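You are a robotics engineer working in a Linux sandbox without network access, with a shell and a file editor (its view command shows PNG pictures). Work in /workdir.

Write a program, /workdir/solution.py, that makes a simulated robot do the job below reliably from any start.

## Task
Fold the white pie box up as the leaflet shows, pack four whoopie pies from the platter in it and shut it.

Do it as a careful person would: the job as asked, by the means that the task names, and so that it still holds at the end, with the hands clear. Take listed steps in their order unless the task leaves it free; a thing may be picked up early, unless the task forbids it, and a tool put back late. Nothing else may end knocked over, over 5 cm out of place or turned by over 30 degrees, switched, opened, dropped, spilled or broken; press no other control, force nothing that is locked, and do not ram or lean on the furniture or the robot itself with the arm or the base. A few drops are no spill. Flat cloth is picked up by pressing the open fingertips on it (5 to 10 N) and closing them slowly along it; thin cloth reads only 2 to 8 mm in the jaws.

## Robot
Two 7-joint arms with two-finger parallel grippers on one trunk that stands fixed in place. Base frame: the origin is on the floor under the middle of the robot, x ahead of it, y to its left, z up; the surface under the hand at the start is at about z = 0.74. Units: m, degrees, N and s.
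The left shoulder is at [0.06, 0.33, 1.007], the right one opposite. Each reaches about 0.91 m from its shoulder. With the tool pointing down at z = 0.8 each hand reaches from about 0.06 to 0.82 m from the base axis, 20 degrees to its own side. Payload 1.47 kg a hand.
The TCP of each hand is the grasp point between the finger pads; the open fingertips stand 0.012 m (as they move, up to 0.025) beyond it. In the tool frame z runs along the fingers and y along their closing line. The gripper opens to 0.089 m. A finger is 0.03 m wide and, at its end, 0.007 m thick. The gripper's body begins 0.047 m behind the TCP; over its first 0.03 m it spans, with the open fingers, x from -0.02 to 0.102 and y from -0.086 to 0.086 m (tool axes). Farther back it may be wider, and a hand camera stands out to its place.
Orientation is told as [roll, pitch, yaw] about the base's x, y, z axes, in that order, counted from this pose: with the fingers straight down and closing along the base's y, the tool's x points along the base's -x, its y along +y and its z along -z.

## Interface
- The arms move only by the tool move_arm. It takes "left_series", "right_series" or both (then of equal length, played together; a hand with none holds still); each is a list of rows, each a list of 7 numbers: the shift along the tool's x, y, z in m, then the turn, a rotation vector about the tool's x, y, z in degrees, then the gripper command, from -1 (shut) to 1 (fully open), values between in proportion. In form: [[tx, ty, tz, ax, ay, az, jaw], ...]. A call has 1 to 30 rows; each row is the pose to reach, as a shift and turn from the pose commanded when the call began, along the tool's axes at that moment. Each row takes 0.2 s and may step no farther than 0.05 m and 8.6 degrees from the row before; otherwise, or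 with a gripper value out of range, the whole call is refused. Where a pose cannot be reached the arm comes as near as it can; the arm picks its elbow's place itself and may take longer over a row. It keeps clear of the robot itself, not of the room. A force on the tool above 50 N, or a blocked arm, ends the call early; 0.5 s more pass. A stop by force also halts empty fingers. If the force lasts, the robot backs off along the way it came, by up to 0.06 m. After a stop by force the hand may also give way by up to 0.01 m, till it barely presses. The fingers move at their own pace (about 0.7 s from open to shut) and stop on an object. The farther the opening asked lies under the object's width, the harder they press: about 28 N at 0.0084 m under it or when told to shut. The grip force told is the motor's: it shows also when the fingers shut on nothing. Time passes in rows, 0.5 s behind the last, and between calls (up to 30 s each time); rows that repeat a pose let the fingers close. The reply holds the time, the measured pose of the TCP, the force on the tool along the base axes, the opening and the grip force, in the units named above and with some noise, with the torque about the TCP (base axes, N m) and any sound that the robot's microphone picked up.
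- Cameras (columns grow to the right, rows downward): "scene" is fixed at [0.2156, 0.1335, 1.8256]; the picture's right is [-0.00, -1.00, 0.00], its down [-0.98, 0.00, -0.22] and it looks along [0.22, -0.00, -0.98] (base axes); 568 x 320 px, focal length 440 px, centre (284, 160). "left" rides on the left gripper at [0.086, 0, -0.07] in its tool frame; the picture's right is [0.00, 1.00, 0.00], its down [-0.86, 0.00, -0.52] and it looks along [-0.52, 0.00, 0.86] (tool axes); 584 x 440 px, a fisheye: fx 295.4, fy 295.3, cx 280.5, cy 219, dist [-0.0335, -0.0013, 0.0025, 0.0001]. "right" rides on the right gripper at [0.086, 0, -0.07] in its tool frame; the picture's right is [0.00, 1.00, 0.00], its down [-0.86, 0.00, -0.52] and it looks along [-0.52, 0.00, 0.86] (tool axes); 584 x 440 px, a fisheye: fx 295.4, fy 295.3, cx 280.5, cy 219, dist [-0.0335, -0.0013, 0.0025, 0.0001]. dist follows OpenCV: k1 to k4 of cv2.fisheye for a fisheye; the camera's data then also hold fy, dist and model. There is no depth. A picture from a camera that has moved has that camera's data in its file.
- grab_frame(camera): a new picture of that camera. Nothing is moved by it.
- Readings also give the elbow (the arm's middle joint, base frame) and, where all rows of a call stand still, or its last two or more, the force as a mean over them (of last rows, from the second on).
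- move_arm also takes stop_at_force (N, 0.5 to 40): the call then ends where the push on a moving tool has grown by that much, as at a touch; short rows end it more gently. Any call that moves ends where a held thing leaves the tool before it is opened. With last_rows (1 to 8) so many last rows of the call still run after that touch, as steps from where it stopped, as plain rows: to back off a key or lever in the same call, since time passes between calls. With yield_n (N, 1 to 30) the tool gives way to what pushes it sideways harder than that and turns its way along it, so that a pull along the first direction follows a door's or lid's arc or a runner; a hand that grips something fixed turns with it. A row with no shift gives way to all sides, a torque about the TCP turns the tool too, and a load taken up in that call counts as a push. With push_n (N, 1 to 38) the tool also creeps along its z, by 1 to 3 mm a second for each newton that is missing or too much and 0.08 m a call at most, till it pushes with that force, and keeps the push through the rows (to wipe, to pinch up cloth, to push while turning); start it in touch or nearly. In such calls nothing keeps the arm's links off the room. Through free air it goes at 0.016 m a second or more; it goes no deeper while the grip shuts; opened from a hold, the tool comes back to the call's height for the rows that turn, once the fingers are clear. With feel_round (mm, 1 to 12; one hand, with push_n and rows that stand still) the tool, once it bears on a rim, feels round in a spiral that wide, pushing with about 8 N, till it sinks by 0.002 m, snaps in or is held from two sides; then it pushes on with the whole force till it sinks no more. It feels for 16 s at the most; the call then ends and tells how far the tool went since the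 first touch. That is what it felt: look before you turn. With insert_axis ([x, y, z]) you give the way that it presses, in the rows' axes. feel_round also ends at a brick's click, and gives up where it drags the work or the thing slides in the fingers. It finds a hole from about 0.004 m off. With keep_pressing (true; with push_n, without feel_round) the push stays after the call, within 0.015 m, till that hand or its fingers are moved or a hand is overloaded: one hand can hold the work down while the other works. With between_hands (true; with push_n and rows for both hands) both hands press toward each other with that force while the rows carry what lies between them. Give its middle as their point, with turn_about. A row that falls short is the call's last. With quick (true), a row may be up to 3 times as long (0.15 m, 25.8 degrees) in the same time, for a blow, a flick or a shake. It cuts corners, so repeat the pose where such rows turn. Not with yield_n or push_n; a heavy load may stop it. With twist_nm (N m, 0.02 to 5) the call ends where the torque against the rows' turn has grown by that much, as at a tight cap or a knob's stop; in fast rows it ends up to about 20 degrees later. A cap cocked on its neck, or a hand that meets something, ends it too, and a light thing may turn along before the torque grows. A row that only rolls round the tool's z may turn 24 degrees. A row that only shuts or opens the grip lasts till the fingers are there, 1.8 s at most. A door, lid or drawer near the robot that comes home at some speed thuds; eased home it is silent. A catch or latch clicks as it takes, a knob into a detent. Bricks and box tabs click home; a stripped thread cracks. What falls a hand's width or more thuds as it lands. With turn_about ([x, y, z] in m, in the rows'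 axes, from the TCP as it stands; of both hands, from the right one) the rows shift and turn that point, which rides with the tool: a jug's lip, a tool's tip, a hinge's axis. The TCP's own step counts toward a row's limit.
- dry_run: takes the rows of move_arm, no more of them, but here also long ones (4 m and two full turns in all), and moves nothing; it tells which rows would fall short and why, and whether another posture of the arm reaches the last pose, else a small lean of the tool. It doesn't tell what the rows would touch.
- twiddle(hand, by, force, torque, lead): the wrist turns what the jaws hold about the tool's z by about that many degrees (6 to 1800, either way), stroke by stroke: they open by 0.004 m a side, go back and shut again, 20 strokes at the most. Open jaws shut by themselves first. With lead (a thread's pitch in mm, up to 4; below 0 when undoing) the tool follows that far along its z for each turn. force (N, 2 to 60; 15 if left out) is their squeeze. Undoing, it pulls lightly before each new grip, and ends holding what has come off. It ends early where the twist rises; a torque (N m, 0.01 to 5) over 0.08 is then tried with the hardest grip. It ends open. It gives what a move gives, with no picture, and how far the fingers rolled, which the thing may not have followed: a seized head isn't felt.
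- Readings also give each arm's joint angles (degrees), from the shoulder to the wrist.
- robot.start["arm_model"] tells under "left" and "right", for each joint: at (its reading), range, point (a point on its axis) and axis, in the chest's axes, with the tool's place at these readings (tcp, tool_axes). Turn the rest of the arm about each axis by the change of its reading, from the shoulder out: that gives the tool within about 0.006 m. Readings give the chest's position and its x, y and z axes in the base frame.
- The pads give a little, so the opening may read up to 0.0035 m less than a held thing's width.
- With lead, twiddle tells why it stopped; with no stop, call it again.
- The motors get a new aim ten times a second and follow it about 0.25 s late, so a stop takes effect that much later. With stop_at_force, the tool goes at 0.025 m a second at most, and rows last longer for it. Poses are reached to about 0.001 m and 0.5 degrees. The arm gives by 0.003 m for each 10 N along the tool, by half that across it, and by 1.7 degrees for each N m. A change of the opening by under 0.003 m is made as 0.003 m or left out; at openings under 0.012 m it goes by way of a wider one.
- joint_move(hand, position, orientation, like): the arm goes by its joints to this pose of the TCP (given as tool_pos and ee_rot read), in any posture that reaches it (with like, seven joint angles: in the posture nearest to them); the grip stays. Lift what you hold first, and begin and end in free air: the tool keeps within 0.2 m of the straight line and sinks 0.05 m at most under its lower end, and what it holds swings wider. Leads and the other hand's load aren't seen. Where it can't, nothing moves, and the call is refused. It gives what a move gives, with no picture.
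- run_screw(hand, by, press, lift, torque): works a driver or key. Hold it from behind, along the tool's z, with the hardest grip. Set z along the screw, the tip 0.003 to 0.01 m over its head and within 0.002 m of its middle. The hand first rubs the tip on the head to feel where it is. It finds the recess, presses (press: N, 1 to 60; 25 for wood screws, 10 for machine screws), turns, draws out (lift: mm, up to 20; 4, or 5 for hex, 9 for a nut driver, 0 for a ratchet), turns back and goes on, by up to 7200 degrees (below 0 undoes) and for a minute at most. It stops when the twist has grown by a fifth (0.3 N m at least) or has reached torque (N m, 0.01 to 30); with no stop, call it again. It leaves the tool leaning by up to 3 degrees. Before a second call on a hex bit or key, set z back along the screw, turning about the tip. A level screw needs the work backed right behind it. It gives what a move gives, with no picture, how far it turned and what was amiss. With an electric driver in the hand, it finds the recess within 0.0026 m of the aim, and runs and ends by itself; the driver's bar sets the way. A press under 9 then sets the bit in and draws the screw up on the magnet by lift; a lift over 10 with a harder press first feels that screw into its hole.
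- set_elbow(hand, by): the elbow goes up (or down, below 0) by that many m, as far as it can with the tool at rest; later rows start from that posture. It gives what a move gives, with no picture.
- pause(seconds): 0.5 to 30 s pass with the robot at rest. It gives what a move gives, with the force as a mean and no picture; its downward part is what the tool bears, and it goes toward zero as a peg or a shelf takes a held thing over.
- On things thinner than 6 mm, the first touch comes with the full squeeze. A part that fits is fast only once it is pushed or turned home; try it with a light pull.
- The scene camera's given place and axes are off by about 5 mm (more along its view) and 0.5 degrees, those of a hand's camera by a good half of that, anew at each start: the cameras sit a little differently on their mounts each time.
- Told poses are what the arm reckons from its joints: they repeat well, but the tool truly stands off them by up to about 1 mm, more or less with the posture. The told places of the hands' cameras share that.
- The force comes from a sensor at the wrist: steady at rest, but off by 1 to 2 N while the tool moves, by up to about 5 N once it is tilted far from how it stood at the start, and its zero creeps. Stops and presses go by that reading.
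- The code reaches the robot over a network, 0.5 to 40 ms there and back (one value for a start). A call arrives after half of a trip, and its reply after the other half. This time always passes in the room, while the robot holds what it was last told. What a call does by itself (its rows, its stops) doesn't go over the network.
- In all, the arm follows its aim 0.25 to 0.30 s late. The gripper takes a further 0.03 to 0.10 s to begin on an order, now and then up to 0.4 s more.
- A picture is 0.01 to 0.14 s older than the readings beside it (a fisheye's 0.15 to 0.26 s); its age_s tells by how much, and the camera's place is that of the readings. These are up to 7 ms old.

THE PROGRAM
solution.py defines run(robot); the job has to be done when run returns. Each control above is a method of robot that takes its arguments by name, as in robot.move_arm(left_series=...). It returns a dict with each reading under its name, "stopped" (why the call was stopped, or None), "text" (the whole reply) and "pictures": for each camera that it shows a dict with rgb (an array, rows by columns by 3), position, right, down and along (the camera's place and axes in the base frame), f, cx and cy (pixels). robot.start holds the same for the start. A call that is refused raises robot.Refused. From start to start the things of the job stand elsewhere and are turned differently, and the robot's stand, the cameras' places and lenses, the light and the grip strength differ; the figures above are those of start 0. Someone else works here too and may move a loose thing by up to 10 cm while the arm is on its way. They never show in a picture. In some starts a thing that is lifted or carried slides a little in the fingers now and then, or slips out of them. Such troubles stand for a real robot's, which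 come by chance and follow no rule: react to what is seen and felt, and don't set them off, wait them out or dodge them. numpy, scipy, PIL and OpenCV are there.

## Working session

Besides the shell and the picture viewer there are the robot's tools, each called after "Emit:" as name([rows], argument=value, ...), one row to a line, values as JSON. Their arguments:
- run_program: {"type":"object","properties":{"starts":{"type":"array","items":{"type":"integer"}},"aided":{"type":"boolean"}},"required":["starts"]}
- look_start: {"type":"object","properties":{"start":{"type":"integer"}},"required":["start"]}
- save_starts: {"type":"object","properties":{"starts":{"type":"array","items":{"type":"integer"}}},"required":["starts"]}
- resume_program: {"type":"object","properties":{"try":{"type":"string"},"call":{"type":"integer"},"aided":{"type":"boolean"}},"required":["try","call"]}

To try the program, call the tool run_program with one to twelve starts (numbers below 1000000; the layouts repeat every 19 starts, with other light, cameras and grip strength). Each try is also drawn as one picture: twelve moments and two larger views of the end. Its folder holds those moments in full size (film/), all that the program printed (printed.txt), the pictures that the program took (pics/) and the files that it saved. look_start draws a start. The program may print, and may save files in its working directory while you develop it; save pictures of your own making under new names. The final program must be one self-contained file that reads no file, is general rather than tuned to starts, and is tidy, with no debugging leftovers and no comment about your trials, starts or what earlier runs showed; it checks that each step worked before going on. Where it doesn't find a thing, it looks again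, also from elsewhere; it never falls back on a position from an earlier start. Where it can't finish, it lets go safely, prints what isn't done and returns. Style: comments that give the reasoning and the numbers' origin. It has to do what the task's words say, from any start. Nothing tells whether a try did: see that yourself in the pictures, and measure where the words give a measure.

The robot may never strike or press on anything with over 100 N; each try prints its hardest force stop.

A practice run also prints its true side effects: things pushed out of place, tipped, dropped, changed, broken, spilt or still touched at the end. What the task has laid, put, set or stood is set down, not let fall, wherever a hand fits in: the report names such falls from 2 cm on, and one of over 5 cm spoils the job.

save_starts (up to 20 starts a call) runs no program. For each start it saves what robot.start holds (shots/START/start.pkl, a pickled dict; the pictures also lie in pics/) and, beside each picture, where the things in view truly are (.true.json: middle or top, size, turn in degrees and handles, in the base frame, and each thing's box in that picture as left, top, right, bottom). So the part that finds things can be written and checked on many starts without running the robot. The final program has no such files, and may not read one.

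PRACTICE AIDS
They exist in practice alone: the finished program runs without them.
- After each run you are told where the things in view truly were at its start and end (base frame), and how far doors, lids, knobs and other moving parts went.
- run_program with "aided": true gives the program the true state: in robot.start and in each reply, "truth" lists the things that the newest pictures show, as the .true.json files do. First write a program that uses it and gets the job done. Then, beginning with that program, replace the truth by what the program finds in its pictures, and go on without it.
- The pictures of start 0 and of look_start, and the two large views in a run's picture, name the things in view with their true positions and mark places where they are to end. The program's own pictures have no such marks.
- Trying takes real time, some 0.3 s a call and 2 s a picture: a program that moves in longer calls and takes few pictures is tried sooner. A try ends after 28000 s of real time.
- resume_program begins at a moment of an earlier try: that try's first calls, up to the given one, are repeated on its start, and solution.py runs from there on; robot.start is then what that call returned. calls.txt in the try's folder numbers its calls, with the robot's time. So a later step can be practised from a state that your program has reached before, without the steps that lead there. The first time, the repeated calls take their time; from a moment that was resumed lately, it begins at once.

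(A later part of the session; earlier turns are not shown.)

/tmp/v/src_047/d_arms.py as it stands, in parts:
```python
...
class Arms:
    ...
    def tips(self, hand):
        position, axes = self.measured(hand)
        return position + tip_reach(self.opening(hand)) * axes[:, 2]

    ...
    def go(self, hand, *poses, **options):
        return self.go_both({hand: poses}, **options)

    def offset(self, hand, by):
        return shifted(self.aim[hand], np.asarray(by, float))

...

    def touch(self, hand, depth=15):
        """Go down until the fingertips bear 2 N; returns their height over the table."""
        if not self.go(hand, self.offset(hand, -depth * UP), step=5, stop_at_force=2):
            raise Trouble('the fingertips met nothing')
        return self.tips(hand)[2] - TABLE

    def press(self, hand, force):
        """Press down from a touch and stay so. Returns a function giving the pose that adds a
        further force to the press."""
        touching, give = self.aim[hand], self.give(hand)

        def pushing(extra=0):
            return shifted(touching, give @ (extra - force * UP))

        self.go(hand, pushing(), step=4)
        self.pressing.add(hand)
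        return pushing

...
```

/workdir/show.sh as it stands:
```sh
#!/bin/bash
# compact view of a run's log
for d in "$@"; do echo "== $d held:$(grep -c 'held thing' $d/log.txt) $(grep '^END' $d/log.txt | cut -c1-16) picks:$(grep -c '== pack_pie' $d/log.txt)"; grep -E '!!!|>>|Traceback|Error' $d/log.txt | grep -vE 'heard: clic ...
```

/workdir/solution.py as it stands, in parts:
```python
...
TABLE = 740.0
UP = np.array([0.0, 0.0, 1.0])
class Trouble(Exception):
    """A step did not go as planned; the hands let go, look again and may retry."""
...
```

```bash
cd /workdir; ./show.sh runs/050_*; grep -n -B12 -A14 '!!! While' runs/050_start27/log.txt | cut -c1-260 | head -80
```

```text
== runs/050_start27 held:3 END 403 639.1 {' picks:4
   >> 192 ['stopped in row 3 (left hand): the force on the tool passed its limit at 50 N (the readings are from after the stop); the commanded pose is now the measured one']
!!! While trying to fold the near wing in: stopped in row 3 (left hand): the force on the tool passed its limit at 50 N (the readings are from after the stop); the commanded pose is now the measured o
== runs/050_start29 held:2 END 383 622.2 {' picks:4
== runs/050_start32 held:2 END 382 607.6 {' picks:4
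== runs/050_start33 held:2 END 383 623.3 {' picks:4
== runs/050_start36 held:2 END 399 649.6 {' picks:4
== runs/050_start38 held:3 END 380 612.5 {' picks:4
!!! While trying to fold the flap in: the box does not seem to be where it was seen.
150-     #178 t294 fold_ears:1065<carry_out:1388 | l [ 55.4 112.   89.5] F[-0.  -0.1 -0.1] w0.0 g21.1 j7 -168 e1298 | r [-0.  10.7  4.3] F[-0.3  2.2 14.2] w0.0 g20.3 j7 -156 e1194 {'far back ear': 83.9}
151-     #179 t296 fold_ears:1066<carry_out:1388 | l [  0.1 199.6 130.2] F[-0.  -0.4  0. ] w0.0 g20.8 j7 -175 e1303 | r [-0.  10.7  4.3] F[-0.2  1.9 14.3] w0.0 g19.9 j7 -156 e1194 
152-   jm 183 right t303 [  46.    8.   -1.  100.    0.   71. -135.] elbow 1.2889 err [ 0.4  0.4 -0.4]
153-#186 LOOK q 0.99 [425.3 131.8   0.2] err [0.7 0.8 0.3] {'wall top': (84, 86.7), 'near back ear': (84, 84.3), 'far back ear': (81, 83.9)} clicks 2 t303  J [  13  -22   -8  131   -3   70 -139] [  46    8   -1  100    0   71 -135]
154-== crease_wing -1 call 186
155-     #187 t306 crease_wing:1173<carry_out:1388 | l [  1.3 178.6 254.6] F[-0.1 -0.2  0. ] w88.3 g0.1 j7 -0 e1299 | r [ -0.5 -91.3 254.1] F[ 0.1 -0.  -0.4] w88.3 g0.1 j7 35 e1289 
156-     #188 t307 crease_wing:1173<carry_out:1388 | l [  1.4 178.8 254.8] F[ 0.1 -0.3 -0.1] w88.3 g0.0 j7 -0 e1299 | r [ -0.7 -91.  254.2] F[ 0.   0.  -0.3] w88.3 g0.1 j7 45 e1289 
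157-     #189 t309 approach:776<crease_wing:1177 | l [-156.3  244.1   80.8] F[ 0.2 -0.2  0.1] w40.3 g0.1 j7 -9 e1247 
158-   confirm q 0.96 [0.4 0.8 0.4]
159-     #191 t310 approach:778<crease_wing:1177 | l [-156.2  244.3    9.8] F[-0.1 -0.3  0. ] w40.3 g0.0 j7 -9 e1293 
160-   >> 192 ['stopped in row 3 (left hand): the force on the tool passed its limit at 50 N (the readings are from after the stop); the commanded pose is now the measured one']
161-     #192 t311 approach:779<crease_wing:1177 | l [-156.8  244.     0.6] F[-0.  -0.5  1.4] w40.3 g0.0 j7 -9 e1297 
162:!!! While trying to fold the near wing in: stopped in row 3 (left hand): the force on the tool passed its limit at 50 N (the readings are from after the stop); the commanded pose is now the measured one.
163-#198 LOOK q 0.99 [425.3 131.4   0.2] err [0.7 0.3 0.4] {'wall top': (84, 86.7), 'near wing': (0, None), 'far back ear': (81, 83.9)} clicks 2 t317  J [  14  -21  -10  131   -4   70 -139] [  39    9    7  100   -1   71 -133]
164-== crease_wing -1 call 198
165-     #199 t320 crease_wing:1173<carry_out:1388 | l [  2.4 180.9 253.8] F[ 0.1 -0.3 -0.1] w88.7 g0.2 j7 -1 e1299 | r [ -0.8 -90.2 254.2] F[ 0.2 -0.3  0. ] w88.3 g0.0 j7 36 e1289 
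166-     #200 t320 crease_wing:1173<carry_out:1388 | l [  2.5 180.9 253.8] F[ 0.2 -0.2  0.1] w88.7 g0.1 j7 -1 e1299 | r [ -0.6 -90.  254.3] F[ 0.2 -0.3 -0.4] w88.3 g0.1 j7 46 e1289 
167-     #201 t323 approach:776<crease_wing:1177 | l [-155.5  244.5   79.5] F[-0.1 -0.3 -0.2] w40.0 g0.0 j7 -9 e1249 
168-   confirm q 0.97 [-0.2  0.6  0.3]
169-     #203 t324 approach:778<crease_wing:1177 | l [-155.8  244.3    8.9] F[ 0.1 -0.1  0. ] w40.3 g0.2 j7 -9 e1294 
170-     #204 t325 approach:779<crease_wing:1177 | l [-155.8  244.5    0.9] F[ 0.5 -0.1  0.7] w40.0 g0.1 j7 -9 e1298 
171-     #205 t327 hold:959<approach:783 | r [ 21.3 227.5  87.5] F[-0.6  0.4  0.5] w0.0 g19.2 j7 28 e1148 
172-     #206 t329 hold:961<approach:783 | r [ 22.2 226.    8.9] F[-0.3  0.2  0.1] w0.0 g18.4 j7 22 e1104 
173-     #207 t330 hold:962<approach:783 | r [ 22.3 226.3   6.3] F[-0.3  0.   0.7] w0.0 g18.4 j7 22 e1102 
174-     #208 t332 hold:963<approach:783 | r [ 22.1 226.2   5.9] F[ 0.2 -0.9 23. ] w0.0 g18.6 j7 20 e1102 
175-     #209 t333 play:790<stroke:799 | l [-145.9  244.9    0.8] F[-9.  -0.5  1.5] w40.0 g0.0 j7 -9 e1301 | r [ 22.2 226.1   6. ] F[ 7.8 -1.4 24.4] w0.0 g19.3 j7 20 e1103 
176-     #210 t339 play:790<stroke:816 | l [-103.5  245.    33. ] F[-4.9  0.2  2.7] w40.3 g0.2 j7 -28 e1303 | r [ 22.2 226.1   6. ] F[ 2.7 -0.3 24.1] w0.0 g18.7 j7 20 e1102 {'near wing': 91.2}
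```

```bash
cd /workdir && grep -B6 -A3 '!!! While' runs/050_start38/log.txt | cut -c1-240; python - <<'E'
p='src/d_arms.py'; s=open(p).read()
old=s[s.index("    def touch(self"):s.index("    def press(self")]
new='''    def touch(self, hand, depth=15):
        """Go down until the fingertips bear 2 N; returns their height over the table. A stop takes
        effect 0.3 s late, which at 10 mm/s is 3 mm and about 10 N more."""
        if not self.go(hand, self.offset(hand, -depth * UP), step=2, stop_at_force=2):
            raise Trouble('the fingertips met nothing')
        return self.tips(hand)[2] - TABLE

'''
open(p,'w').write(s.replace(old,new))
E
cat src/*.py dev/dbg.py > solution.py; grep -h 'approach:779\|hold:962' runs/050_*/log.txt | cut -c1-120 | head -40
```

```text
#219 LOOK q 0.97 [425.  128.1  -0.1] err [ 0.7 -0.2  0.1] {'wall top': (82, 85.8), 'far back ear': (77, 82.8), 'far wing': (93, 93.6)} clicks 2 t373  J [  16  -22  -11  132   -4   70 -138] [  33    8   13  101   -2   71 -133]
== crease_flap call 219
     #220 t376 crease_flap:1192<carry_out:1388 | l [ -0.3 180.1 255.4] F[ 0.2 -0.4  0.7] w88.9 g0.0 j7 24 e1298 
     #221 t377 crease_flap:1192<carry_out:1388 | l [ -0.3 180.  255.3] F[ 0.3 -0.4  0.4] w88.9 g0.1 j7 86 e1296 
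     #222 t379 approach:776<crease_flap:1194 | l [ -0.4 399.9  79.4] F[ 0.5 -0.6  0.7] w39.8 g0.0 j7 66 e1299 
   confirm q 0.60 [-8.   2.3 -1.1]
!!! While trying to fold the flap in: the box does not seem to be where it was seen.
#229 LOOK q 0.97 [425.1 128.   -0.1] err [ 0.7 -0.4  0.2] {'wall top': (82, 85.8), 'flap': (0, None), 'far back ear': (77, 82.8)} clicks 2 t387  J [  18  -22  -13  132   -5   70 -137] [  33    8   13  101   -2   71 -133]
== crease_flap call 229
     #230 t390 crease_flap:1192<carry_out:1388 | l [ -0.2 180.3 254.6] F[ 0.5 -0.3  0.8] w88.9 g0.2 j7 24 e1298 
     #26 t34 approach:779<raise_side:1039 | r [-168.2    0.8    0.3] F[0.3 0.6 1. ] w39.7 g0.1 j7 -105 e1193 
     #30 t40 hold:962<approach:783 | l [10.7 17.   5.9] F[0.1 0.8 1.7] w0.0 g19.3 j7 -52 e1283 
     #48 t73 approach:779<raise_side:1039 | l [168.8   0.2   1. ] F[-0.2 -0.3  0.9] w40.0 g0.1 j7 -173 e1233 
     #51 t77 hold:962<approach:783 | r [-11.3 -15.3   5.5] F[-1.4  0.3  1.7] w0.0 g20.6 j7 -159 e1168 
     #71 t117 hold:962<fold_ears:1058 | l [ 0.4 20.   6.2] F[0.9 0.5 1.4] w0.0 g17.2 j7 -55 e1284 {'X': 433.0}
     #90 t153 approach:779<raise_front:1073 | r [   0.8 -230.9    0.3] F[0.2 0.2 0.3] w40.0 g0.1 j7 -56 e1233 
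     #94 t160 hold:962<approach:783 | l [-0.2 -0.   6.1] F[0.6 0.6 1.2] w0.0 g18.8 j7 -54 e1285 
     #171 t272 hold:962<fold_ears:1058 | r [-0.1 10.8  5.7] F[-0.8 -0.1  0.5] w0.0 g20.5 j7 -155 e1197 
     #192 t311 approach:779<crease_wing:1177 | l [-156.8  244.     0.6] F[-0.  -0.5  1.4] w40.3 g0.0 j7 -9 e1297 
     #204 t325 approach:779<crease_wing:1177 | l [-155.8  244.5    0.9] F[ 0.5 -0.1  0.7] w40.0 g0.1 j7 -9 e1298 
     #207 t330 hold:962<approach:783 | r [ 22.3 226.3   6.3] F[-0.3  0.   0.7] w0.0 g18.4 j7 22 e1102 
     #227 t368 approach:779<crease_wing:1177 | l [156.1 246.8   0.8] F[ 0.2 -0.4  0.1] w40.3 g0.0 j7 -170 e1227 
     #230 t373 hold:962<approach:783 | r [-20.5 228.7   6.3] F[-0.3  0.6  1.1] w0.0 g19.2 j7 -158 e1120 
     #252 t416 approach:779<crease_flap:1194 | l [  0.3 399.6   0.7] F[ 0.2 -0.1  0. ] w40.0 g0.1 j7 68 e1282 
     #255 t421 hold:962<approach:783 | r [-17.2 225.5   6.2] F[-0.1  0.8  1.2] w0.0 g21.0 j7 -151 e1117 
     #273 t451 hold:962<raise_lid:1208 | r [-24.   10.3   5.7] F[-0.6  0.4  1.5] w0.0 g21.3 j7 -175 e1213 
     #26 t39 approach:779<raise_side:1039 | r [-168.     0.5    0.7] F[-0.1 -0.1  0.1] w40.3 g0.0 j7 -99 e1182 
     #30 t45 hold:962<approach:783 | l [10.6 16.5  6.1] F[-1.6 -0.3  0.3] w0.0 g22.7 j7 -49 e1274 
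     #48 t78 approach:779<raise_side:1039 | l [169.    0.8   1. ] F[-0.2 -0.   0.7] w40.3 g0.1 j7 -170 e1223 
     #51 t82 hold:962<approach:783 | r [-10.1 -15.6   6.1] F[-0.5 -0.1  0.6] w0.0 g22.9 j7 -158 e1184 
     #71 t120 hold:962<fold_ears:1058 | l [ 0.4 19.6  5.9] F[-1.7 -0.5  0.4] w0.0 g22.2 j7 -55 e1277 
     #90 t154 approach:779<raise_front:1073 | r [   0.1 -231.6    0.5] F[-0.5 -0.   0.5] w40.3 g0.4 j7 -50 e1250 
     #94 t161 hold:962<approach:783 | l [0.3 1.5 5.8] F[-1.8 -0.1  1.3] w0.0 g22.5 j7 -53 e1278 
     #167 t272 hold:962<fold_ears:1058 | r [-0.4 10.2  6. ] F[-1.   0.6  1.3] w0.0 g22.7 j7 -167 e1207 
     #188 t310 approach:779<crease_wing:1177 | l [-155.   246.     0.9] F[0.5 0.  0.3] w40.3 g0.1 j7 -10 e1298 
     #191 t315 hold:962<approach:783 | r [ 23.4 228.    6.6] F[-0.4 -0.2  0.7] w0.0 g22.2 j7 18 e1104 
     #211 t351 approach:779<crease_wing:1177 | l [156.  243.8   1. ] F[-0.5  0.3  1. ] w40.0 g0.1 j7 -170 e1228 
     #214 t356 hold:962<approach:783 | r [-21.9 228.4   6.6] F[0.  0.1 0.9] w0.0 g21.8 j7 -149 e1116 
     #236 t400 approach:779<crease_flap:1194 | l [  0.2 399.5   0.8] F[ 0.2 -0.   0.4] w40.0 g0.0 j7 67 e1282 
     #239 t404 hold:962<approach:783 | r [-15.3 225.2   6.6] F[-0.2 -0.2  0.4] w0.0 g22.7 j7 -148 e1114 
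     #257 t435 hold:962<raise_lid:1208 | r [-25.3  10.2   5.9] F[-0.1 -0.1  0.7] w0.0 g18.8 j7 -173 e1213 
     #26 t31 approach:779<raise_side:1039 | r [-168.    -0.     0.5] F[-0.2  0.2  0.6] w39.8 g0.0 j7 -105 e1188 
     #30 t37 hold:962<approach:783 | l [10.1 15.4  5.5] F[-0.1  0.5  0.5] w0.0 g23.3 j7 -51 e1276 
     #48 t71 approach:779<raise_side:1039 | l [168.7  -1.7   0.2] F[-0.5 -0.1  0.8] w40.2 g0.0 j7 -171 e1222 
     #51 t75 hold:962<approach:783 | r [-10.5 -14.8   5.6] F[-0.7  1.   0.8] w0.0 g19.0 j7 -158 e1167 
     #71 t112 hold:962<fold_ears:1058 | l [-0.  20.4  5.5] F[-0.2  1.2  1.3] w0.0 g22.6 j7 -53 e1279 
     #90 t147 approach:779<raise_front:1073 | r [   3.5 -231.1    0.8] F[-0.1  0.   0.2] w40.2 g0.1 j7 -56 e1233 
     #94 t153 hold:962<approach:783 | l [0.9 0.6 5.3] F[-0.4  0.8  1.3] w0.0 g22.9 j7 -52 e1279 
     #168 t263 hold:962<fold_ears:1058 | r [0.7 9.7 5.7] F[-0.2 -0.1  0.6] w0.0 g22.5 j7 -155 e1197 {'Z': 741.0}
     #189 t301 approach:779<crease_wing:1177 | l [-155.3  244.2    0.2] F[-0.9  0.4  1.5] w40.6 g0.7 j7 -9 e1299 
```

Emit:
run_program(starts=[27,39,40,41], aided=true)

```text
start 27: the program ran to its end; ended at 633 s after 390 calls; force stops 0; side effects: none; picture: runs/051_start27/film.png
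truly, at the start (base frame, m): white pie box middle [0.417, 0.252, 0.741], turned 23.0 degrees; whoopie pie middle [0.575, -0.182, 0.766], turned 21.0 degrees; white pie box inside top [0.416, 0.253, 0.743], turned 23.0 degrees; whoopie pie middle [0.494, -0.138, 0.766], turned -49.0 degrees; whoopie pie middle [0.616, -0.106, 0.766], turned 91.0 degrees; whoopie pie middle [0.535, -0.062, 0.766], turned -119.0 degrees; white pie box front wall middle [0.465, 0.139, 0.741], turned to -0.0 degrees (shut 90.0, open 0.0); white pie box wall top middle [0.476, 0.113, 0.741], turned to -0.0 degrees (shut 90.0, open 0.0); white pie box left front ear middle [0.357, 0.093, 0.741], turned to -0.0 degrees (shut 90.0, open 0.0); white pie box inner wall middle [0.487, 0.086, 0.741], turned to 0.0 degrees (shut 90.0, open 0.0); white pie box left side middle [0.309, 0.206, 0.741], turned to 0.0 degrees (shut 90.0, open 0.0); white pie box right front ear middle [0.573, 0.185, 0.741], turned to -0.0 degrees (shut 90.0, open 0.0); white pie box right side middle [0.525, 0.297, 0.741], turned to 0.0 degrees (shut 90.0, open 0.0); platter middle [0.555, -0.122, 0.746], turned -119.0 degrees; white pie box back wall middle [0.369, 0.364, 0.741], turned to -0.0 degrees (shut 90.0, open 0.0); white pie box left back ear middle [0.262, 0.318, 0.741], turned to 0.0 degrees (shut 90.0, open 0.0)
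truly, at the end (base frame, m): white pie box middle [0.422, 0.124, 0.741], turned 0.0 degrees; white pie box inside top [0.422, 0.126, 0.743], turned 0.0 degrees; white pie box wall top middle [0.422, 0.031, 0.793], turned to 85.1 degrees (shut 90.0, open 0.0); white pie box lid middle [0.422, 0.132, 0.792], turned to 92.7 degrees (shut 90.0, open 0.0); white pie box lid flap middle [0.422, 0.039, 0.771], turned to 87.0 degrees (shut 90.0, open 0.0); white pie box inner wall middle [0.422, 0.035, 0.768], turned to 94.1 degrees (shut 90.0, open 0.0); white pie box front wall middle [0.422, 0.028, 0.767], turned to 89.5 degrees (shut 90.0, open 0.0); white pie box left front ear middle [0.359, 0.031, 0.767], turned to 89.6 degrees (shut 90.0, open 0.0); white pie box back wall middle [0.423, 0.222, 0.767], turned to 87.5 degrees (shut 90.0, open 0.0); white pie box left back ear middle [0.36, 0.218, 0.767], turned to 89.6 degrees (shut 90.0, open 0.0); white pie box right lid wing middle [0.509, 0.128, 0.772], turned to 90.0 degrees (shut 90.0, open 0.0); white pie box left lid wing middle [0.336, 0.129, 0.772], turned to 91.3 degrees (shut 90.0, open 0.0); white pie box right side middle [0.514, 0.124, 0.767], turned to 89.3 degrees (shut 90.0, open 0.0); white pie box left side middle [0.33, 0.125, 0.767], turned to 89.3 degrees (shut 90.0, open 0.0); platter middle [0.555, -0.122, 0.746], turned -119.0 degrees; leaflet middle [0.763, 0.341, 0.873], turned -74.0 degrees
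truly, parts that move: white pie box front wall turns from 90 (shut) to 0 (open) degrees: -0 at the start, -0 to 90.6 on the way, 89.5 at the end; white pie box wall top turns from 90 (shut) to 0 (open) degrees: -0 at the start, -0 to 97.1 on the way, 85.1 at the end; white pie box left front ear turns from 90 (shut) to 0 (open) degrees: -0 at the start, -16.9 to 145 on the way, 89.6 at the end; white pie box inner wall turns from 90 (shut) to 0 (open) degrees: 0 at the start, 0 to 109.4 on the way, 94.1 at the end; white pie box left side turns from 90 (shut) to 0 (open) degrees: 0 at the start, 0 to 142.3 on the way, 89.3 at the end; white pie box right front ear turns from 90 (shut) to 0 (open) degrees: -0 at the start, -15.6 to 145.1 on the way, 89.6 at the end; white pie box right side turns from 90 (shut) to 0 (open) degrees: 0 at the start, 0 to 141.9 on the way, 89.3 at the end; white pie box back wall turns from 90 (shut) to 0 (open) degrees: -0 at the start, -0.2 to 90.5 on the way, 87.5 at the end

start 39: the program ran to its end; ended at 614 s after 384 calls; force stops 0; side effects: none; picture: runs/051_start39/film.png
truly, at the start (base frame, m): white pie box middle [0.485, 0.202, 0.741], turned 11.0 degrees; whoopie pie middle [0.522, -0.111, 0.766], turned -160.0 degrees; white pie box inside top [0.485, 0.204, 0.743], turned 11.0 degrees; whoopie pie middle [0.559, -0.232, 0.766], turned 60.0 degrees; whoopie pie middle [0.479, -0.186, 0.766], turned -90.0 degrees; whoopie pie middle [0.602, -0.157, 0.766], turned 130.0 degrees; platter middle [0.541, -0.172, 0.746], turned 60.0 degrees; white pie box left side middle [0.37, 0.18, 0.741], turned to 0.0 degrees (shut 90.0, open 0.0); white pie box front wall middle [0.507, 0.082,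 0.741], turned to -0.0 degrees (shut 90.0, open 0.0); white pie box left front ear middle [0.393, 0.06, 0.741], turned to -0.0 degrees (shut 90.0, open 0.0); white pie box inner wall middle [0.518, 0.026, 0.741], turned to 0.0 degrees (shut 90.0, open 0.0); white pie box wall top middle [0.513, 0.054, 0.741], turned to -0.0 degrees (shut 90.0, open 0.0); white pie box back wall middle [0.462, 0.322, 0.741], turned to -0.0 degrees (shut 90.0, open 0.0); white pie box left back ear middle [0.347, 0.3, 0.741], turned to 0.0 degrees (shut 90.0, open 0.0); white pie box right side middle [0.6, 0.224, 0.741], turned to 0.0 degrees (shut 90.0, open 0.0); white pie box right front ear middle [0.623, 0.103, 0.741], turned to -0.0 degrees (shut 90.0, open 0.0)
truly, at the end (base frame, m): white pie box middle [0.423, 0.123, 0.741], turned -1.0 degrees; white pie box inside top [0.423, 0.125, 0.743], turned -1.0 degrees; white pie box wall top middle [0.422, 0.03, 0.793], turned to 87.4 degrees (shut 90.0, open 0.0); white pie box lid middle [0.423, 0.13, 0.792], turned to 92.8 degrees (shut 90.0, open 0.0); white pie box lid flap middle [0.422, 0.038, 0.77], turned to 87.0 degrees (shut 90.0, open 0.0); white pie box inner wall middle [0.422, 0.033, 0.768], turned to 91.8 degrees (shut 90.0, open 0.0); white pie box front wall middle [0.422, 0.026, 0.767], turned to 89.4 degrees (shut 90.0, open 0.0); white pie box left front ear middle [0.36, 0.03, 0.767], turned to 89.6 degrees (shut 90.0, open 0.0); white pie box back wall middle [0.424, 0.221, 0.767], turned to 87.5 degrees (shut 90.0, open 0.0); white pie box left back ear middle [0.361, 0.217, 0.767], turned to 89.5 degrees (shut 90.0, open 0.0); white pie box right lid wing middle [0.51, 0.126, 0.772], turned to 89.9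 degrees (shut 90.0, open 0.0); white pie box left lid wing middle [0.337, 0.128, 0.772], turned to 91.8 degrees (shut 90.0, open 0.0); white pie box right side middle [0.515, 0.122, 0.767], turned to 89.3 degrees (shut 90.0, open 0.0); white pie box left side middle [0.331, 0.124, 0.767], turned to 89.3 degrees (shut 90.0, open 0.0); platter middle [0.541, -0.172, 0.746], turned 60.0 degrees; leaflet middle [0.745, 0.265, 0.873], turned -83.0 degrees
truly, parts that move: white pie box left side turns from 90 (shut) to 0 (open) degrees: 0 at the start, 0 to 141.9 on the way, 89.3 at the end; white pie box front wall turns from 90 (shut) to 0 (open) degrees: -0 at the start, -0 to 90.5 on the way, 89.4 at the end; white pie box left front ear turns from 90 (shut) to 0 (open) degrees: -0 at the start, -15.8 to 145.2 on the way, 89.6 at the end; white pie box inner wall turns from 90 (shut) to 0 (open) degrees: 0 at the start, 0 to 108.5 on the way, 91.8 at the end; white pie box wall top turns from 90 (shut) to 0 (open) degrees: -0 at the start, -0 to 97.2 on the way, 87.4 at the end; white pie box back wall turns from 90 (shut) to 0 (open) degrees: -0 at the start, -0.3 to 90.5 on the way, 87.5 at the end; white pie box left back ear turns from 90 (shut) to 0 (open) degrees: 0 at the start, -15.8 to 149.6 on the way, 89.5 at the end; white pie box right side turns from 90 (shut) to 0 (open) degrees: 0 at the start, 0 to 141.7 on the way, 89.3 at the end

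start 40: the program ran to its end; ended at 622 s after 384 calls; force stops 0; side effects: none; picture: runs/051_start40/film.png
truly, at the start (base frame, m): white pie box middle [0.391, 0.222, 0.741], turned 20.0 degrees; whoopie pie middle [0.46, -0.125, 0.766], turned -58.0 degrees; white pie box inside top [0.391, 0.224, 0.743], turned 20.0 degrees; whoopie pie middle [0.583, -0.15, 0.766], turned 82.0 degrees; whoopie pie middle [0.505, -0.198, 0.766], turned 12.0 degrees; whoopie pie middle [0.538, -0.077, 0.766], turned 152.0 degrees; white pie box front wall middle [0.433, 0.107, 0.741], turned to -0.0 degrees (shut 90.0, open 0.0); white pie box wall top middle [0.442, 0.08, 0.741], turned to -0.0 degrees (shut 90.0, open 0.0); platter middle [0.522, -0.137, 0.746], turned -58.0 degrees; white pie box right front ear middle [0.543, 0.147, 0.741], turned to -0.0 degrees (shut 90.0, open 0.0); white pie box inner wall middle [0.452, 0.053, 0.741], turned to 0.0 degrees (shut 90.0, open 0.0); white pie box right side middle [0.502, 0.262, 0.741], turned to 0.0 degrees (shut 90.0, open 0.0); white pie box left front ear middle [0.323, 0.067, 0.741], turned to -0.0 degrees (shut 90.0, open 0.0); white pie box left side middle [0.281, 0.183, 0.741], turned to 0.0 degrees (shut 90.0, open 0.0); leaflet middle [0.687, 0.251, 0.873], turned -88.0 degrees; white pie box back wall middle [0.35, 0.337, 0.741], turned to -0.0 degrees (shut 90.0, open 0.0)
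truly, at the end (base frame, m): white pie box middle [0.397, 0.165, 0.741], turned 0.0 degrees; white pie box inside top [0.397, 0.167, 0.743], turned 0.0 degrees; white pie box wall top middle [0.397, 0.071, 0.793], turned to 85.8 degrees (shut 90.0, open 0.0); white pie box lid middle [0.397, 0.172, 0.792], turned to 92.5 degrees (shut 90.0, open 0.0); white pie box lid flap middle [0.397, 0.08, 0.771], turned to 87.2 degrees (shut 90.0, open 0.0); white pie box inner wall middle [0.397, 0.075, 0.768], turned to 93.4 degrees (shut 90.0, open 0.0); white pie box front wall middle [0.397, 0.068, 0.767], turned to 89.4 degrees (shut 90.0, open 0.0); white pie box left front ear middle [0.334, 0.071, 0.767], turned to 89.6 degrees (shut 90.0, open 0.0); white pie box back wall middle [0.397, 0.263, 0.767], turned to 87.5 degrees (shut 90.0, open 0.0); white pie box left back ear middle [0.334, 0.258, 0.767], turned to 89.6 degrees (shut 90.0, open 0.0); white pie box right lid wing middle [0.484, 0.169, 0.772], turned to 90.1 degrees (shut 90.0, open 0.0); white pie box left lid wing middle [0.311, 0.169, 0.772], turned to 92.6 degrees (shut 90.0, open 0.0); white pie box right side middle [0.489, 0.165, 0.767], turned to 89.3 degrees (shut 90.0, open 0.0); white pie box left side middle [0.305, 0.165, 0.767], turned to 89.3 degrees (shut 90.0, open 0.0); leaflet middle [0.687, 0.251, 0.873], turned -88.0 degrees; platter middle [0.522, -0.137, 0.746], turned -58.0 degrees
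truly, parts that move: white pie box front wall turns from 90 (shut) to 0 (open) degrees: -0 at the start, -0 to 90.6 on the way, 89.4 at the end; white pie box wall top turns from 90 (shut) to 0 (open) degrees: -0 at the start, -0 to 96.9 on the way, 85.8 at the end; white pie box right front ear turns from 90 (shut) to 0 (open) degrees: -0 at the start, -13.2 to 142.6 on the way, 89.6 at the end; white pie box inner wall turns from 90 (shut) to 0 (open) degrees: 0 at the start, 0 to 109.4 on the way, 93.4 at the end; white pie box right side turns from 90 (shut) to 0 (open) degrees: 0 at the start, 0 to 141 on the way, 89.3 at the end; white pie box left front ear turns from 90 (shut) to 0 (open) degrees: -0 at the start, -17.4 to 143.1 on the way, 89.6 at the end; white pie box left side turns from 90 (shut) to 0 (open) degrees: 0 at the start, 0 to 142.5 on the way, 89.3 at the end; white pie box back wall turns from 90 (shut) to 0 (open) degrees: -0 at the start, -0.2 to 90.5 on the way, 87.5 at the end

start 41: the program ran to its end; ended at 635 s after 381 calls; force stops 0; side effects: none; picture: runs/051_start41/film.png
truly, at the start (base frame, m): white pie box middle [0.388, 0.124, 0.741], turned -21.0 degrees; whoopie pie middle [0.467, -0.284, 0.766], turned 63.0 degrees; white pie box inside top [0.389, 0.126, 0.743], turned -21.0 degrees; whoopie pie middle [0.345, -0.255, 0.766], turned -77.0 degrees; whoopie pie middle [0.417, -0.208, 0.766], turned -147.0 degrees; whoopie pie middle [0.396, -0.332, 0.766], turned -7.0 degrees; white pie box right side middle [0.498, 0.083, 0.741], turned to 0.0 degrees (shut 90.0, open 0.0); white pie box right front ear middle [0.454, -0.032, 0.741], turned to -0.0 degrees (shut 90.0, open 0.0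); white pie box front wall middle [0.345, 0.01, 0.741], turned to -0.0 degrees (shut 90.0, open 0.0); white pie box right back ear middle [0.541, 0.197, 0.741], turned to 0.0 degrees (shut 90.0, open 0.0); white pie box wall top middle [0.335, -0.017, 0.741], turned to -0.0 degrees (shut 90.0, open 0.0); white pie box back wall middle [0.431, 0.239, 0.741], turned to -0.0 degrees (shut 90.0, open 0.0); white pie box inner wall middle [0.325, -0.044, 0.741], turned to 0.0 degrees (shut 90.0, open 0.0); platter middle [0.406, -0.27, 0.746], turned -147.0 degrees; white pie box left side middle [0.279, 0.165, 0.741], turned to 0.0 degrees (shut 90.0, open 0.0); white pie box left front ear middle [0.235, 0.051, 0.741], turned to -0.0 degrees (shut 90.0, open 0.0)
truly, at the end (base frame, m): white pie box middle [0.421, 0.127, 0.741], turned -1.0 degrees; white pie box inside top [0.421, 0.129, 0.743], turned -1.0 degrees; white pie box wall top middle [0.42, 0.034, 0.793], turned to 85.8 degrees (shut 90.0, open 0.0); white pie box lid middle [0.421, 0.134, 0.792], turned to 92.8 degrees (shut 90.0, open 0.0); white pie box lid flap middle [0.42, 0.042, 0.77], turned to 86.9 degrees (shut 90.0, open 0.0); white pie box inner wall middle [0.42, 0.037, 0.768], turned to 93.4 degrees (shut 90.0, open 0.0); white pie box front wall middle [0.42, 0.03, 0.767], turned to 89.4 degrees (shut 90.0, open 0.0); white pie box left front ear middle [0.357, 0.034, 0.767], turned to 89.6 degrees (shut 90.0, open 0.0); white pie box back wall middle [0.422, 0.225, 0.767], turned to 87.6 degrees (shut 90.0, open 0.0); white pie box left back ear middle [0.358, 0.221, 0.767], turned to 89.6 degrees (shut 90.0, open 0.0); white pie box right lid wing middle [0.508, 0.13, 0.772], turned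 to 90.0 degrees (shut 90.0, open 0.0); white pie box left lid wing middle [0.335, 0.132, 0.772], turned to 92.0 degrees (shut 90.0, open 0.0); white pie box right side middle [0.513, 0.126, 0.767], turned to 89.3 degrees (shut 90.0, open 0.0); white pie box left side middle [0.329, 0.128, 0.767], turned to 89.3 degrees (shut 90.0, open 0.0); leaflet middle [0.768, 0.185, 0.873], turned -94.0 degrees; platter middle [0.406, -0.27, 0.746], turned -147.0 degrees
truly, parts that move: white pie box right side turns from 90 (shut) to 0 (open) degrees: 0 at the start, 0 to 142 on the way, 89.3 at the end; white pie box right front ear turns from 90 (shut) to 0 (open) degrees: -0 at the start, -16.1 to 145.4 on the way, 89.6 at the end; white pie box front wall turns from 90 (shut) to 0 (open) degrees: -0 at the start, -0 to 90.6 on the way, 89.4 at the end; white pie box right back ear turns from 90 (shut) to 0 (open) degrees: 0 at the start, -16.1 to 146.9 on the way, 89.6 at the end; white pie box wall top turns from 90 (shut) to 0 (open) degrees: -0 at the start, -0 to 97.1 on the way, 85.8 at the end; white pie box back wall turns from 90 (shut) to 0 (open) degrees: -0 at the start, -0.2 to 90.5 on the way, 87.6 at the end; white pie box inner wall turns from 90 (shut) to 0 (open) degrees: 0 at the start, 0 to 108.9 on the way, 93.4 at the end; white pie box left side turns from 90 (shut) to 0 (open) degrees: 0 at the start, 0 to 141.3 on the way, 89.3 at the end
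```

```bash
cd /workdir; ./show.sh runs/051_*; grep -h 'approach:78[0-9]<\|hold:963' runs/051_*/log.txt | cut -c1-100 | awk 'NR%4==1' | head -20; mkdir -p /tmp/v/src_051 && cp src/*.py /tmp/v/src_051/; cat src/*.py > solution.py; python -c "import solution"; awk 'length>120' solution.py | wc -l
```

```text
== runs/051_start27 held:4 END 390 633.1 {' picks:4
== runs/051_start39 held:2 END 384 613.5 {' picks:4
== runs/051_start40 held:2 END 384 621.8 {' picks:4
== runs/051_start41 held:1 END 381 634.7 {' picks:4
     #26 t35 approach:780<raise_side:1040 | r [-167.9    0.8    0.2] F[0.  0.  0.5] w39.7 g0.0 j7 -1
     #71 t118 hold:963<fold_ears:1059 | l [ 0.  20.2  6. ] F[0.4 0.  0.8] w0.0 g16.5 j7 -55 e1285 
     #193 t316 approach:780<crease_wing:1178 | l [-155.7  244.3    0.7] F[ 0.5 -0.2  0.7] w40.3 g0.4
     #241 t406 approach:780<crease_flap:1195 | l [  0.3 398.8   0.7] F[-0.2 -0.3  0.8] w40.0 g0.0 j7
     #30 t41 hold:963<approach:784 | l [11.7 14.5  5.6] F[-0.5  1.5  0.9] w0.0 g17.8 j7 -51 e1279 
     #90 t154 approach:780<raise_front:1074 | r [   0.5 -230.6    0.4] F[0.2 0.2 0.6] w40.3 g0.4 j7 
     #192 t312 hold:963<approach:784 | r [ 21.9 227.8   6.4] F[0.5 0.2 0.4] w0.0 g17.8 j7 18 e1104 
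     #240 t401 hold:963<approach:784 | r [-14.  224.4   6.1] F[ 0.8 -0.2  0.5] w0.0 g13.0 j7 -145 e1
     #48 t77 approach:780<raise_side:1040 | l [168.4   1.2   0.4] F[-0.1  0.2  1. ] w40.3 g0.1 j7 -1
     #93 t161 hold:963<approach:784 | l [1.3 1.2 5.9] F[0.6 0.7 0.8] w0.0 g22.7 j7 -55 e1296 
     #211 t353 approach:780<crease_wing:1178 | l [156.  243.3   0. ] F[0.5 0.3 0.1] w39.7 g0.0 j7 -1
     #258 t436 hold:963<raise_lid:1209 | r [-24.6  10.2   5.1] F[-0.2 -0.6  0.3] w0.0 g22.7 j7 -169 
     #51 t81 hold:963<approach:784 | r [ -9.7 -15.8   5.6] F[-0.1 -0.5  0.4] w0.0 g20.5 j7 -155 e119
     #167 t275 hold:963<fold_ears:1059 | r [ 0.  10.3  5.6] F[-0.5 -0.1  0.7] w0.0 g22.7 j7 -172 e12
     #214 t364 hold:963<approach:784 | r [-22.6 227.5   6. ] F[-0.2 -0.5  0.6] w0.0 g22.6 j7 -147 e1
0
```

View /workdir/runs/051_start40/film.png

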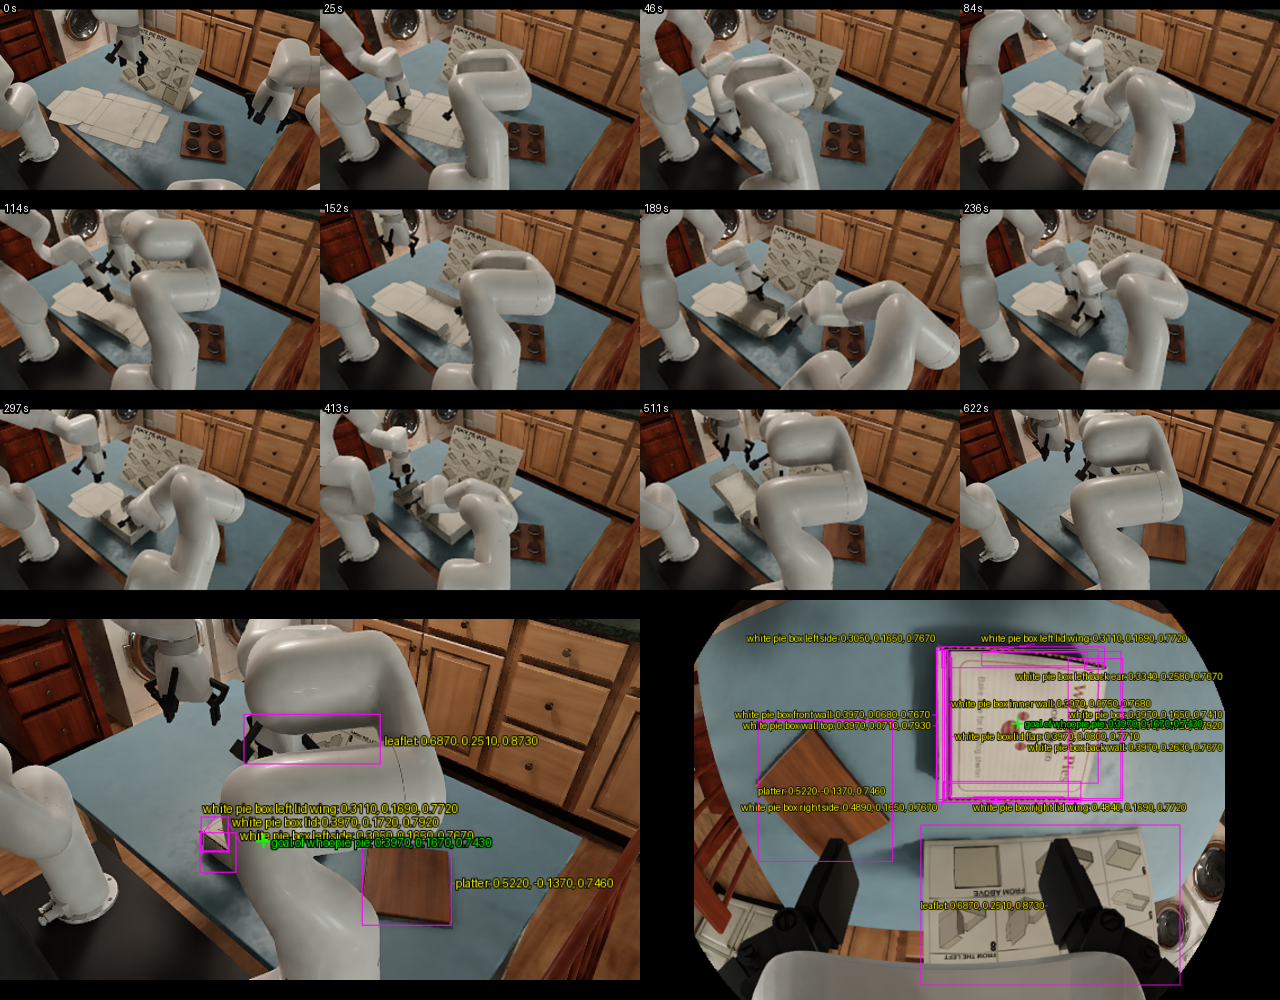

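Emit:
run_program(starts=[42,43,44,45,46,47,48,49,50,51])

```text
start 42: the program ran to its end; ended at 689 s after 441 calls; force stops 0; side effects: none; picture: runs/052_start42/film.png
truly, at the start (base frame, m): white pie box middle [0.506, 0.218, 0.741], turned 0.0 degrees; whoopie pie middle [0.553, -0.17, 0.766], turned 115.0 degrees; white pie box inside top [0.506, 0.219, 0.743], turned 0.0 degrees; whoopie pie middle [0.436, -0.216, 0.766], turned -25.0 degrees; whoopie pie middle [0.514, -0.253, 0.766], turned 45.0 degrees; whoopie pie middle [0.475, -0.133, 0.766], turned -175.0 degrees; platter middle [0.494, -0.193, 0.746], turned -25.0 degrees; white pie box left side middle [0.389, 0.219, 0.741], turned to 0.0 degrees (shut 90.0, open 0.0); white pie box left front ear middle [0.388, 0.096, 0.741], turned to -0.0 degrees (shut 90.0, open 0.0); white pie box inner wall middle [0.505, 0.038, 0.741], turned to 0.0 degrees (shut 90.0, open 0.0); white pie box front wall middle [0.505, 0.095, 0.741], turned to -0.0 degrees (shut 90.0, open 0.0); white pie box wall top middle [0.505, 0.066, 0.741], turned to -0.0 degrees (shut 90.0, open 0.0); white pie box left back ear middle [0.39, 0.34, 0.741], turned to 0.0 degrees (shut 90.0, open 0.0); white pie box back wall middle [0.507, 0.34, 0.741], turned to -0.0 degrees (shut 90.0, open 0.0); white pie box right side middle [0.624, 0.217, 0.741], turned to 0.0 degrees (shut 90.0, open 0.0); white pie box right front ear middle [0.622, 0.094, 0.741], turned to -0.0 degrees (shut 90.0, open 0.0)
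truly, at the end (base frame, m): white pie box middle [0.445, 0.135, 0.741], turned -9.0 degrees; white pie box inside top [0.446, 0.137, 0.743], turned -9.0 degrees; white pie box wall top middle [0.431, 0.043, 0.793], turned to 87.5 degrees (shut 90.0, open 0.0); white pie box lid middle [0.446, 0.142, 0.792], turned to 92.8 degrees (shut 90.0, open 0.0); white pie box lid flap middle [0.432, 0.051, 0.77], turned to 86.9 degrees (shut 90.0, open 0.0); white pie box inner wall middle [0.432, 0.047, 0.768], turned to 91.7 degrees (shut 90.0, open 0.0); white pie box front wall middle [0.431, 0.04, 0.767], turned to 89.4 degrees (shut 90.0, open 0.0); white pie box left front ear middle [0.369, 0.052, 0.767], turned to 89.6 degrees (shut 90.0, open 0.0); white pie box back wall middle [0.46, 0.232, 0.767], turned to 87.5 degrees (shut 90.0, open 0.0); white pie box left back ear middle [0.397, 0.237, 0.767], turned to 89.5 degrees (shut 90.0, open 0.0); white pie box right lid wing middle [0.532, 0.126, 0.772], turned to 89.7 degrees (shut 90.0, open 0.0); white pie box right side middle [0.536, 0.121, 0.767], turned to 89.3 degrees (shut 90.0, open 0.0); white pie box left lid wing middle [0.36, 0.152, 0.772], turned to 90.9 degrees (shut 90.0, open 0.0); white pie box left side middle [0.355, 0.149, 0.767], turned to 89.3 degrees (shut 90.0, open 0.0); platter middle [0.494, -0.193, 0.746], turned -25.0 degrees; leaflet middle [0.816, 0.265, 0.873], turned -82.0 degrees
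truly, parts that move: white pie box left side turns from 90 (shut) to 0 (open) degrees: 0 at the start, 0 to 142.2 on the way, 89.3 at the end; white pie box left front ear turns from 90 (shut) to 0 (open) degrees: -0 at the start, -16.7 to 144.8 on the way, 89.6 at the end; white pie box inner wall turns from 90 (shut) to 0 (open) degrees: 0 at the start, 0 to 109.1 on the way, 91.7 at the end; white pie box front wall turns from 90 (shut) to 0 (open) degrees: -0 at the start, -0 to 90.6 on the way, 89.4 at the end; white pie box wall top turns from 90 (shut) to 0 (open) degrees: -0 at the start, -0 to 96.6 on the way, 87.5 at the end; white pie box left back ear turns from 90 (shut) to 0 (open) degrees: 0 at the start, -16.6 to 146.7 on the way, 89.5 at the end; white pie box back wall turns from 90 (shut) to 0 (open) degrees: -0 at the start, -0.4 to 90.5 on the way, 87.5 at the end; white pie box right side turns from 90 (shut) to 0 (open) degrees: 0 at the start, 0 to 141.5 on the way, 89.3 at the end
While trying to fold the back ears in: the box does not seem to be where it was seen.
The box is folded, holds four pies and is shut.

start 43: the program ran to its end; ended at 659 s after 407 calls; force stops 0; side effects: none; picture: runs/052_start43/film.png
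truly, at the start (base frame, m): white pie box middle [0.464, 0.189, 0.741], turned -18.0 degrees; whoopie pie middle [0.43, -0.15, 0.766], turned 76.0 degrees; white pie box inside top [0.464, 0.191, 0.743], turned -18.0 degrees; whoopie pie middle [0.31, -0.113, 0.766], turned -64.0 degrees; whoopie pie middle [0.347, -0.19, 0.766], turned 6.0 degrees; whoopie pie middle [0.392, -0.072, 0.766], turned 146.0 degrees; platter middle [0.37, -0.131, 0.746], turned -64.0 degrees; white pie box left side middle [0.352, 0.226, 0.741], turned to 0.0 degrees (shut 90.0, open 0.0); white pie box right front ear middle [0.537, 0.036, 0.741], turned to -0.0 degrees (shut 90.0, open 0.0); white pie box inner wall middle [0.408, 0.019, 0.741], turned to 0.0 degrees (shut 90.0, open 0.0); white pie box back wall middle [0.502, 0.306, 0.741], turned to -0.0 degrees (shut 90.0, open 0.0); white pie box left back ear middle [0.39, 0.341, 0.741], turned to 0.0 degrees (shut 90.0, open 0.0); white pie box front wall middle [0.425, 0.073, 0.741], turned to -0.0 degrees (shut 90.0, open 0.0); white pie box left front ear middle [0.314, 0.109, 0.741], turned to -0.0 degrees (shut 90.0, open 0.0); white pie box wall top middle [0.416, 0.046, 0.741], turned to -0.0 degrees (shut 90.0, open 0.0); white pie box right side middle [0.575, 0.153, 0.741], turned to 0.0 degrees (shut 90.0, open 0.0)
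truly, at the end (base frame, m): white pie box middle [0.42, 0.121, 0.741], turned -1.0 degrees; white pie box inside top [0.42, 0.123, 0.743], turned -1.0 degrees; white pie box wall top middle [0.419, 0.028, 0.793], turned to 86.1 degrees (shut 90.0, open 0.0); white pie box lid middle [0.42, 0.128, 0.792], turned to 92.6 degrees (shut 90.0, open 0.0); white pie box lid flap middle [0.419, 0.036, 0.771], turned to 87.1 degrees (shut 90.0, open 0.0); white pie box inner wall middle [0.419, 0.032, 0.768], turned to 93.1 degrees (shut 90.0, open 0.0); white pie box front wall middle [0.419, 0.025, 0.767], turned to 89.4 degrees (shut 90.0, open 0.0); white pie box left front ear middle [0.356, 0.029, 0.767], turned to 89.6 degrees (shut 90.0, open 0.0); white pie box back wall middle [0.421, 0.219, 0.767], turned to 87.5 degrees (shut 90.0, open 0.0); white pie box left back ear middle [0.358, 0.216, 0.767], turned to 89.6 degrees (shut 90.0, open 0.0); white pie box right lid wing middle [0.507, 0.124, 0.772], turned to 89.9 degrees (shut 90.0, open 0.0); white pie box left lid wing middle [0.333, 0.126, 0.772], turned to 91.3 degrees (shut 90.0, open 0.0); white pie box right side middle [0.512, 0.12, 0.767], turned to 89.3 degrees (shut 90.0, open 0.0); white pie box left side middle [0.328, 0.122, 0.767], turned to 89.3 degrees (shut 90.0, open 0.0); platter middle [0.37, -0.131, 0.746], turned -64.0 degrees; leaflet middle [0.74, 0.252, 0.873], turned -103.0 degrees
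truly, parts that move: white pie box left side turns from 90 (shut) to 0 (open) degrees: 0 at the start, 0 to 142.2 on the way, 89.3 at the end; white pie box right front ear turns from 90 (shut) to 0 (open) degrees: -0 at the start, -13.6 to 145.1 on the way, 89.6 at the end; white pie box inner wall turns from 90 (shut) to 0 (open) degrees: 0 at the start, 0 to 109.2 on the way, 93.1 at the end; white pie box back wall turns from 90 (shut) to 0 (open) degrees: -0 at the start, -0.2 to 90.5 on the way, 87.5 at the end; white pie box left back ear turns from 90 (shut) to 0 (open) degrees: 0 at the start, -16.7 to 149.8 on the way, 89.6 at the end; white pie box front wall turns from 90 (shut) to 0 (open) degrees: -0 at the start, -0 to 90.6 on the way, 89.4 at the end; white pie box left front ear turns from 90 (shut) to 0 (open) degrees: -0 at the start, -16.7 to 143.7 on the way, 89.6 at the end; white pie box wall top turns from 90 (shut) to 0 (open) degrees: -0 at the start, -0 to 97.2 on the way, 86.1 at the end
The box is folded, holds four pies and is shut.

start 44: the program ran to its end; ended at 633 s after 399 calls; force stops 0; side effects: none; picture: runs/052_start44/film.png
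truly, at the start (base frame, m): white pie box middle [0.363, 0.136, 0.741], turned 11.0 degrees; whoopie pie middle [0.49, -0.15, 0.766], turned 144.0 degrees; white pie box inside top [0.363, 0.137, 0.743], turned 11.0 degrees; whoopie pie middle [0.497, -0.242, 0.766], turned 74.0 degrees; whoopie pie middle [0.405, -0.156, 0.766], turned -146.0 degrees; whoopie pie middle [0.411, -0.248, 0.766], turned 4.0 degrees; white pie box right side middle [0.478, 0.158, 0.741], turned to 0.0 degrees (shut 90.0, open 0.0); white pie box right front ear middle [0.501, 0.037, 0.741], turned to -0.0 degrees (shut 90.0, open 0.0); white pie box right back ear middle [0.455, 0.277, 0.741], turned to 0.0 degrees (shut 90.0, open 0.0); white pie box front wall middle [0.386, 0.015, 0.741], turned to -0.0 degrees (shut 90.0, open 0.0); platter middle [0.451, -0.199, 0.746], turned 4.0 degrees; white pie box back wall middle [0.34, 0.256, 0.741], turned to -0.0 degrees (shut 90.0, open 0.0); leaflet middle [0.69, 0.188, 0.873], turned -99.0 degrees; white pie box wall top middle [0.392, -0.013, 0.741], turned to -0.0 degrees (shut 90.0, open 0.0); white pie box inner wall middle [0.397, -0.041, 0.741], turned to 0.0 degrees (shut 90.0, open 0.0); white pie box left side middle [0.248, 0.113, 0.741], turned to 0.0 degrees (shut 90.0, open 0.0)
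truly, at the end (base frame, m): white pie box middle [0.422, 0.124, 0.741], turned 0.0 degrees; white pie box inside top [0.422, 0.126, 0.743], turned 0.0 degrees; white pie box wall top middle [0.421, 0.03, 0.793], turned to 84.8 degrees (shut 90.0, open 0.0); white pie box lid middle [0.422, 0.131, 0.792], turned to 92.7 degrees (shut 90.0, open 0.0); white pie box lid flap middle [0.422, 0.039, 0.77], turned to 87.0 degrees (shut 90.0, open 0.0); white pie box inner wall middle [0.422, 0.034, 0.768], turned to 94.3 degrees (shut 90.0, open 0.0); white pie box front wall middle [0.421, 0.027, 0.767], turned to 89.5 degrees (shut 90.0, open 0.0); white pie box left front ear middle [0.359, 0.031, 0.767], turned to 89.6 degrees (shut 90.0, open 0.0); white pie box back wall middle [0.423, 0.222, 0.767], turned to 87.5 degrees (shut 90.0, open 0.0); white pie box left back ear middle [0.359, 0.218, 0.767], turned to 89.6 degrees (shut 90.0, open 0.0); white pie box right lid wing middle [0.509, 0.127, 0.772], turned to 89.7 degrees (shut 90.0, open 0.0); white pie box left lid wing middle [0.335, 0.128, 0.772], turned to 90.9 degrees (shut 90.0, open 0.0); white pie box right side middle [0.514, 0.123, 0.767], turned to 89.3 degrees (shut 90.0, open 0.0); white pie box left side middle [0.33, 0.124, 0.767], turned to 89.3 degrees (shut 90.0, open 0.0); leaflet middle [0.69, 0.188, 0.873], turned -99.0 degrees; platter middle [0.451, -0.199, 0.746], turned 4.0 degrees
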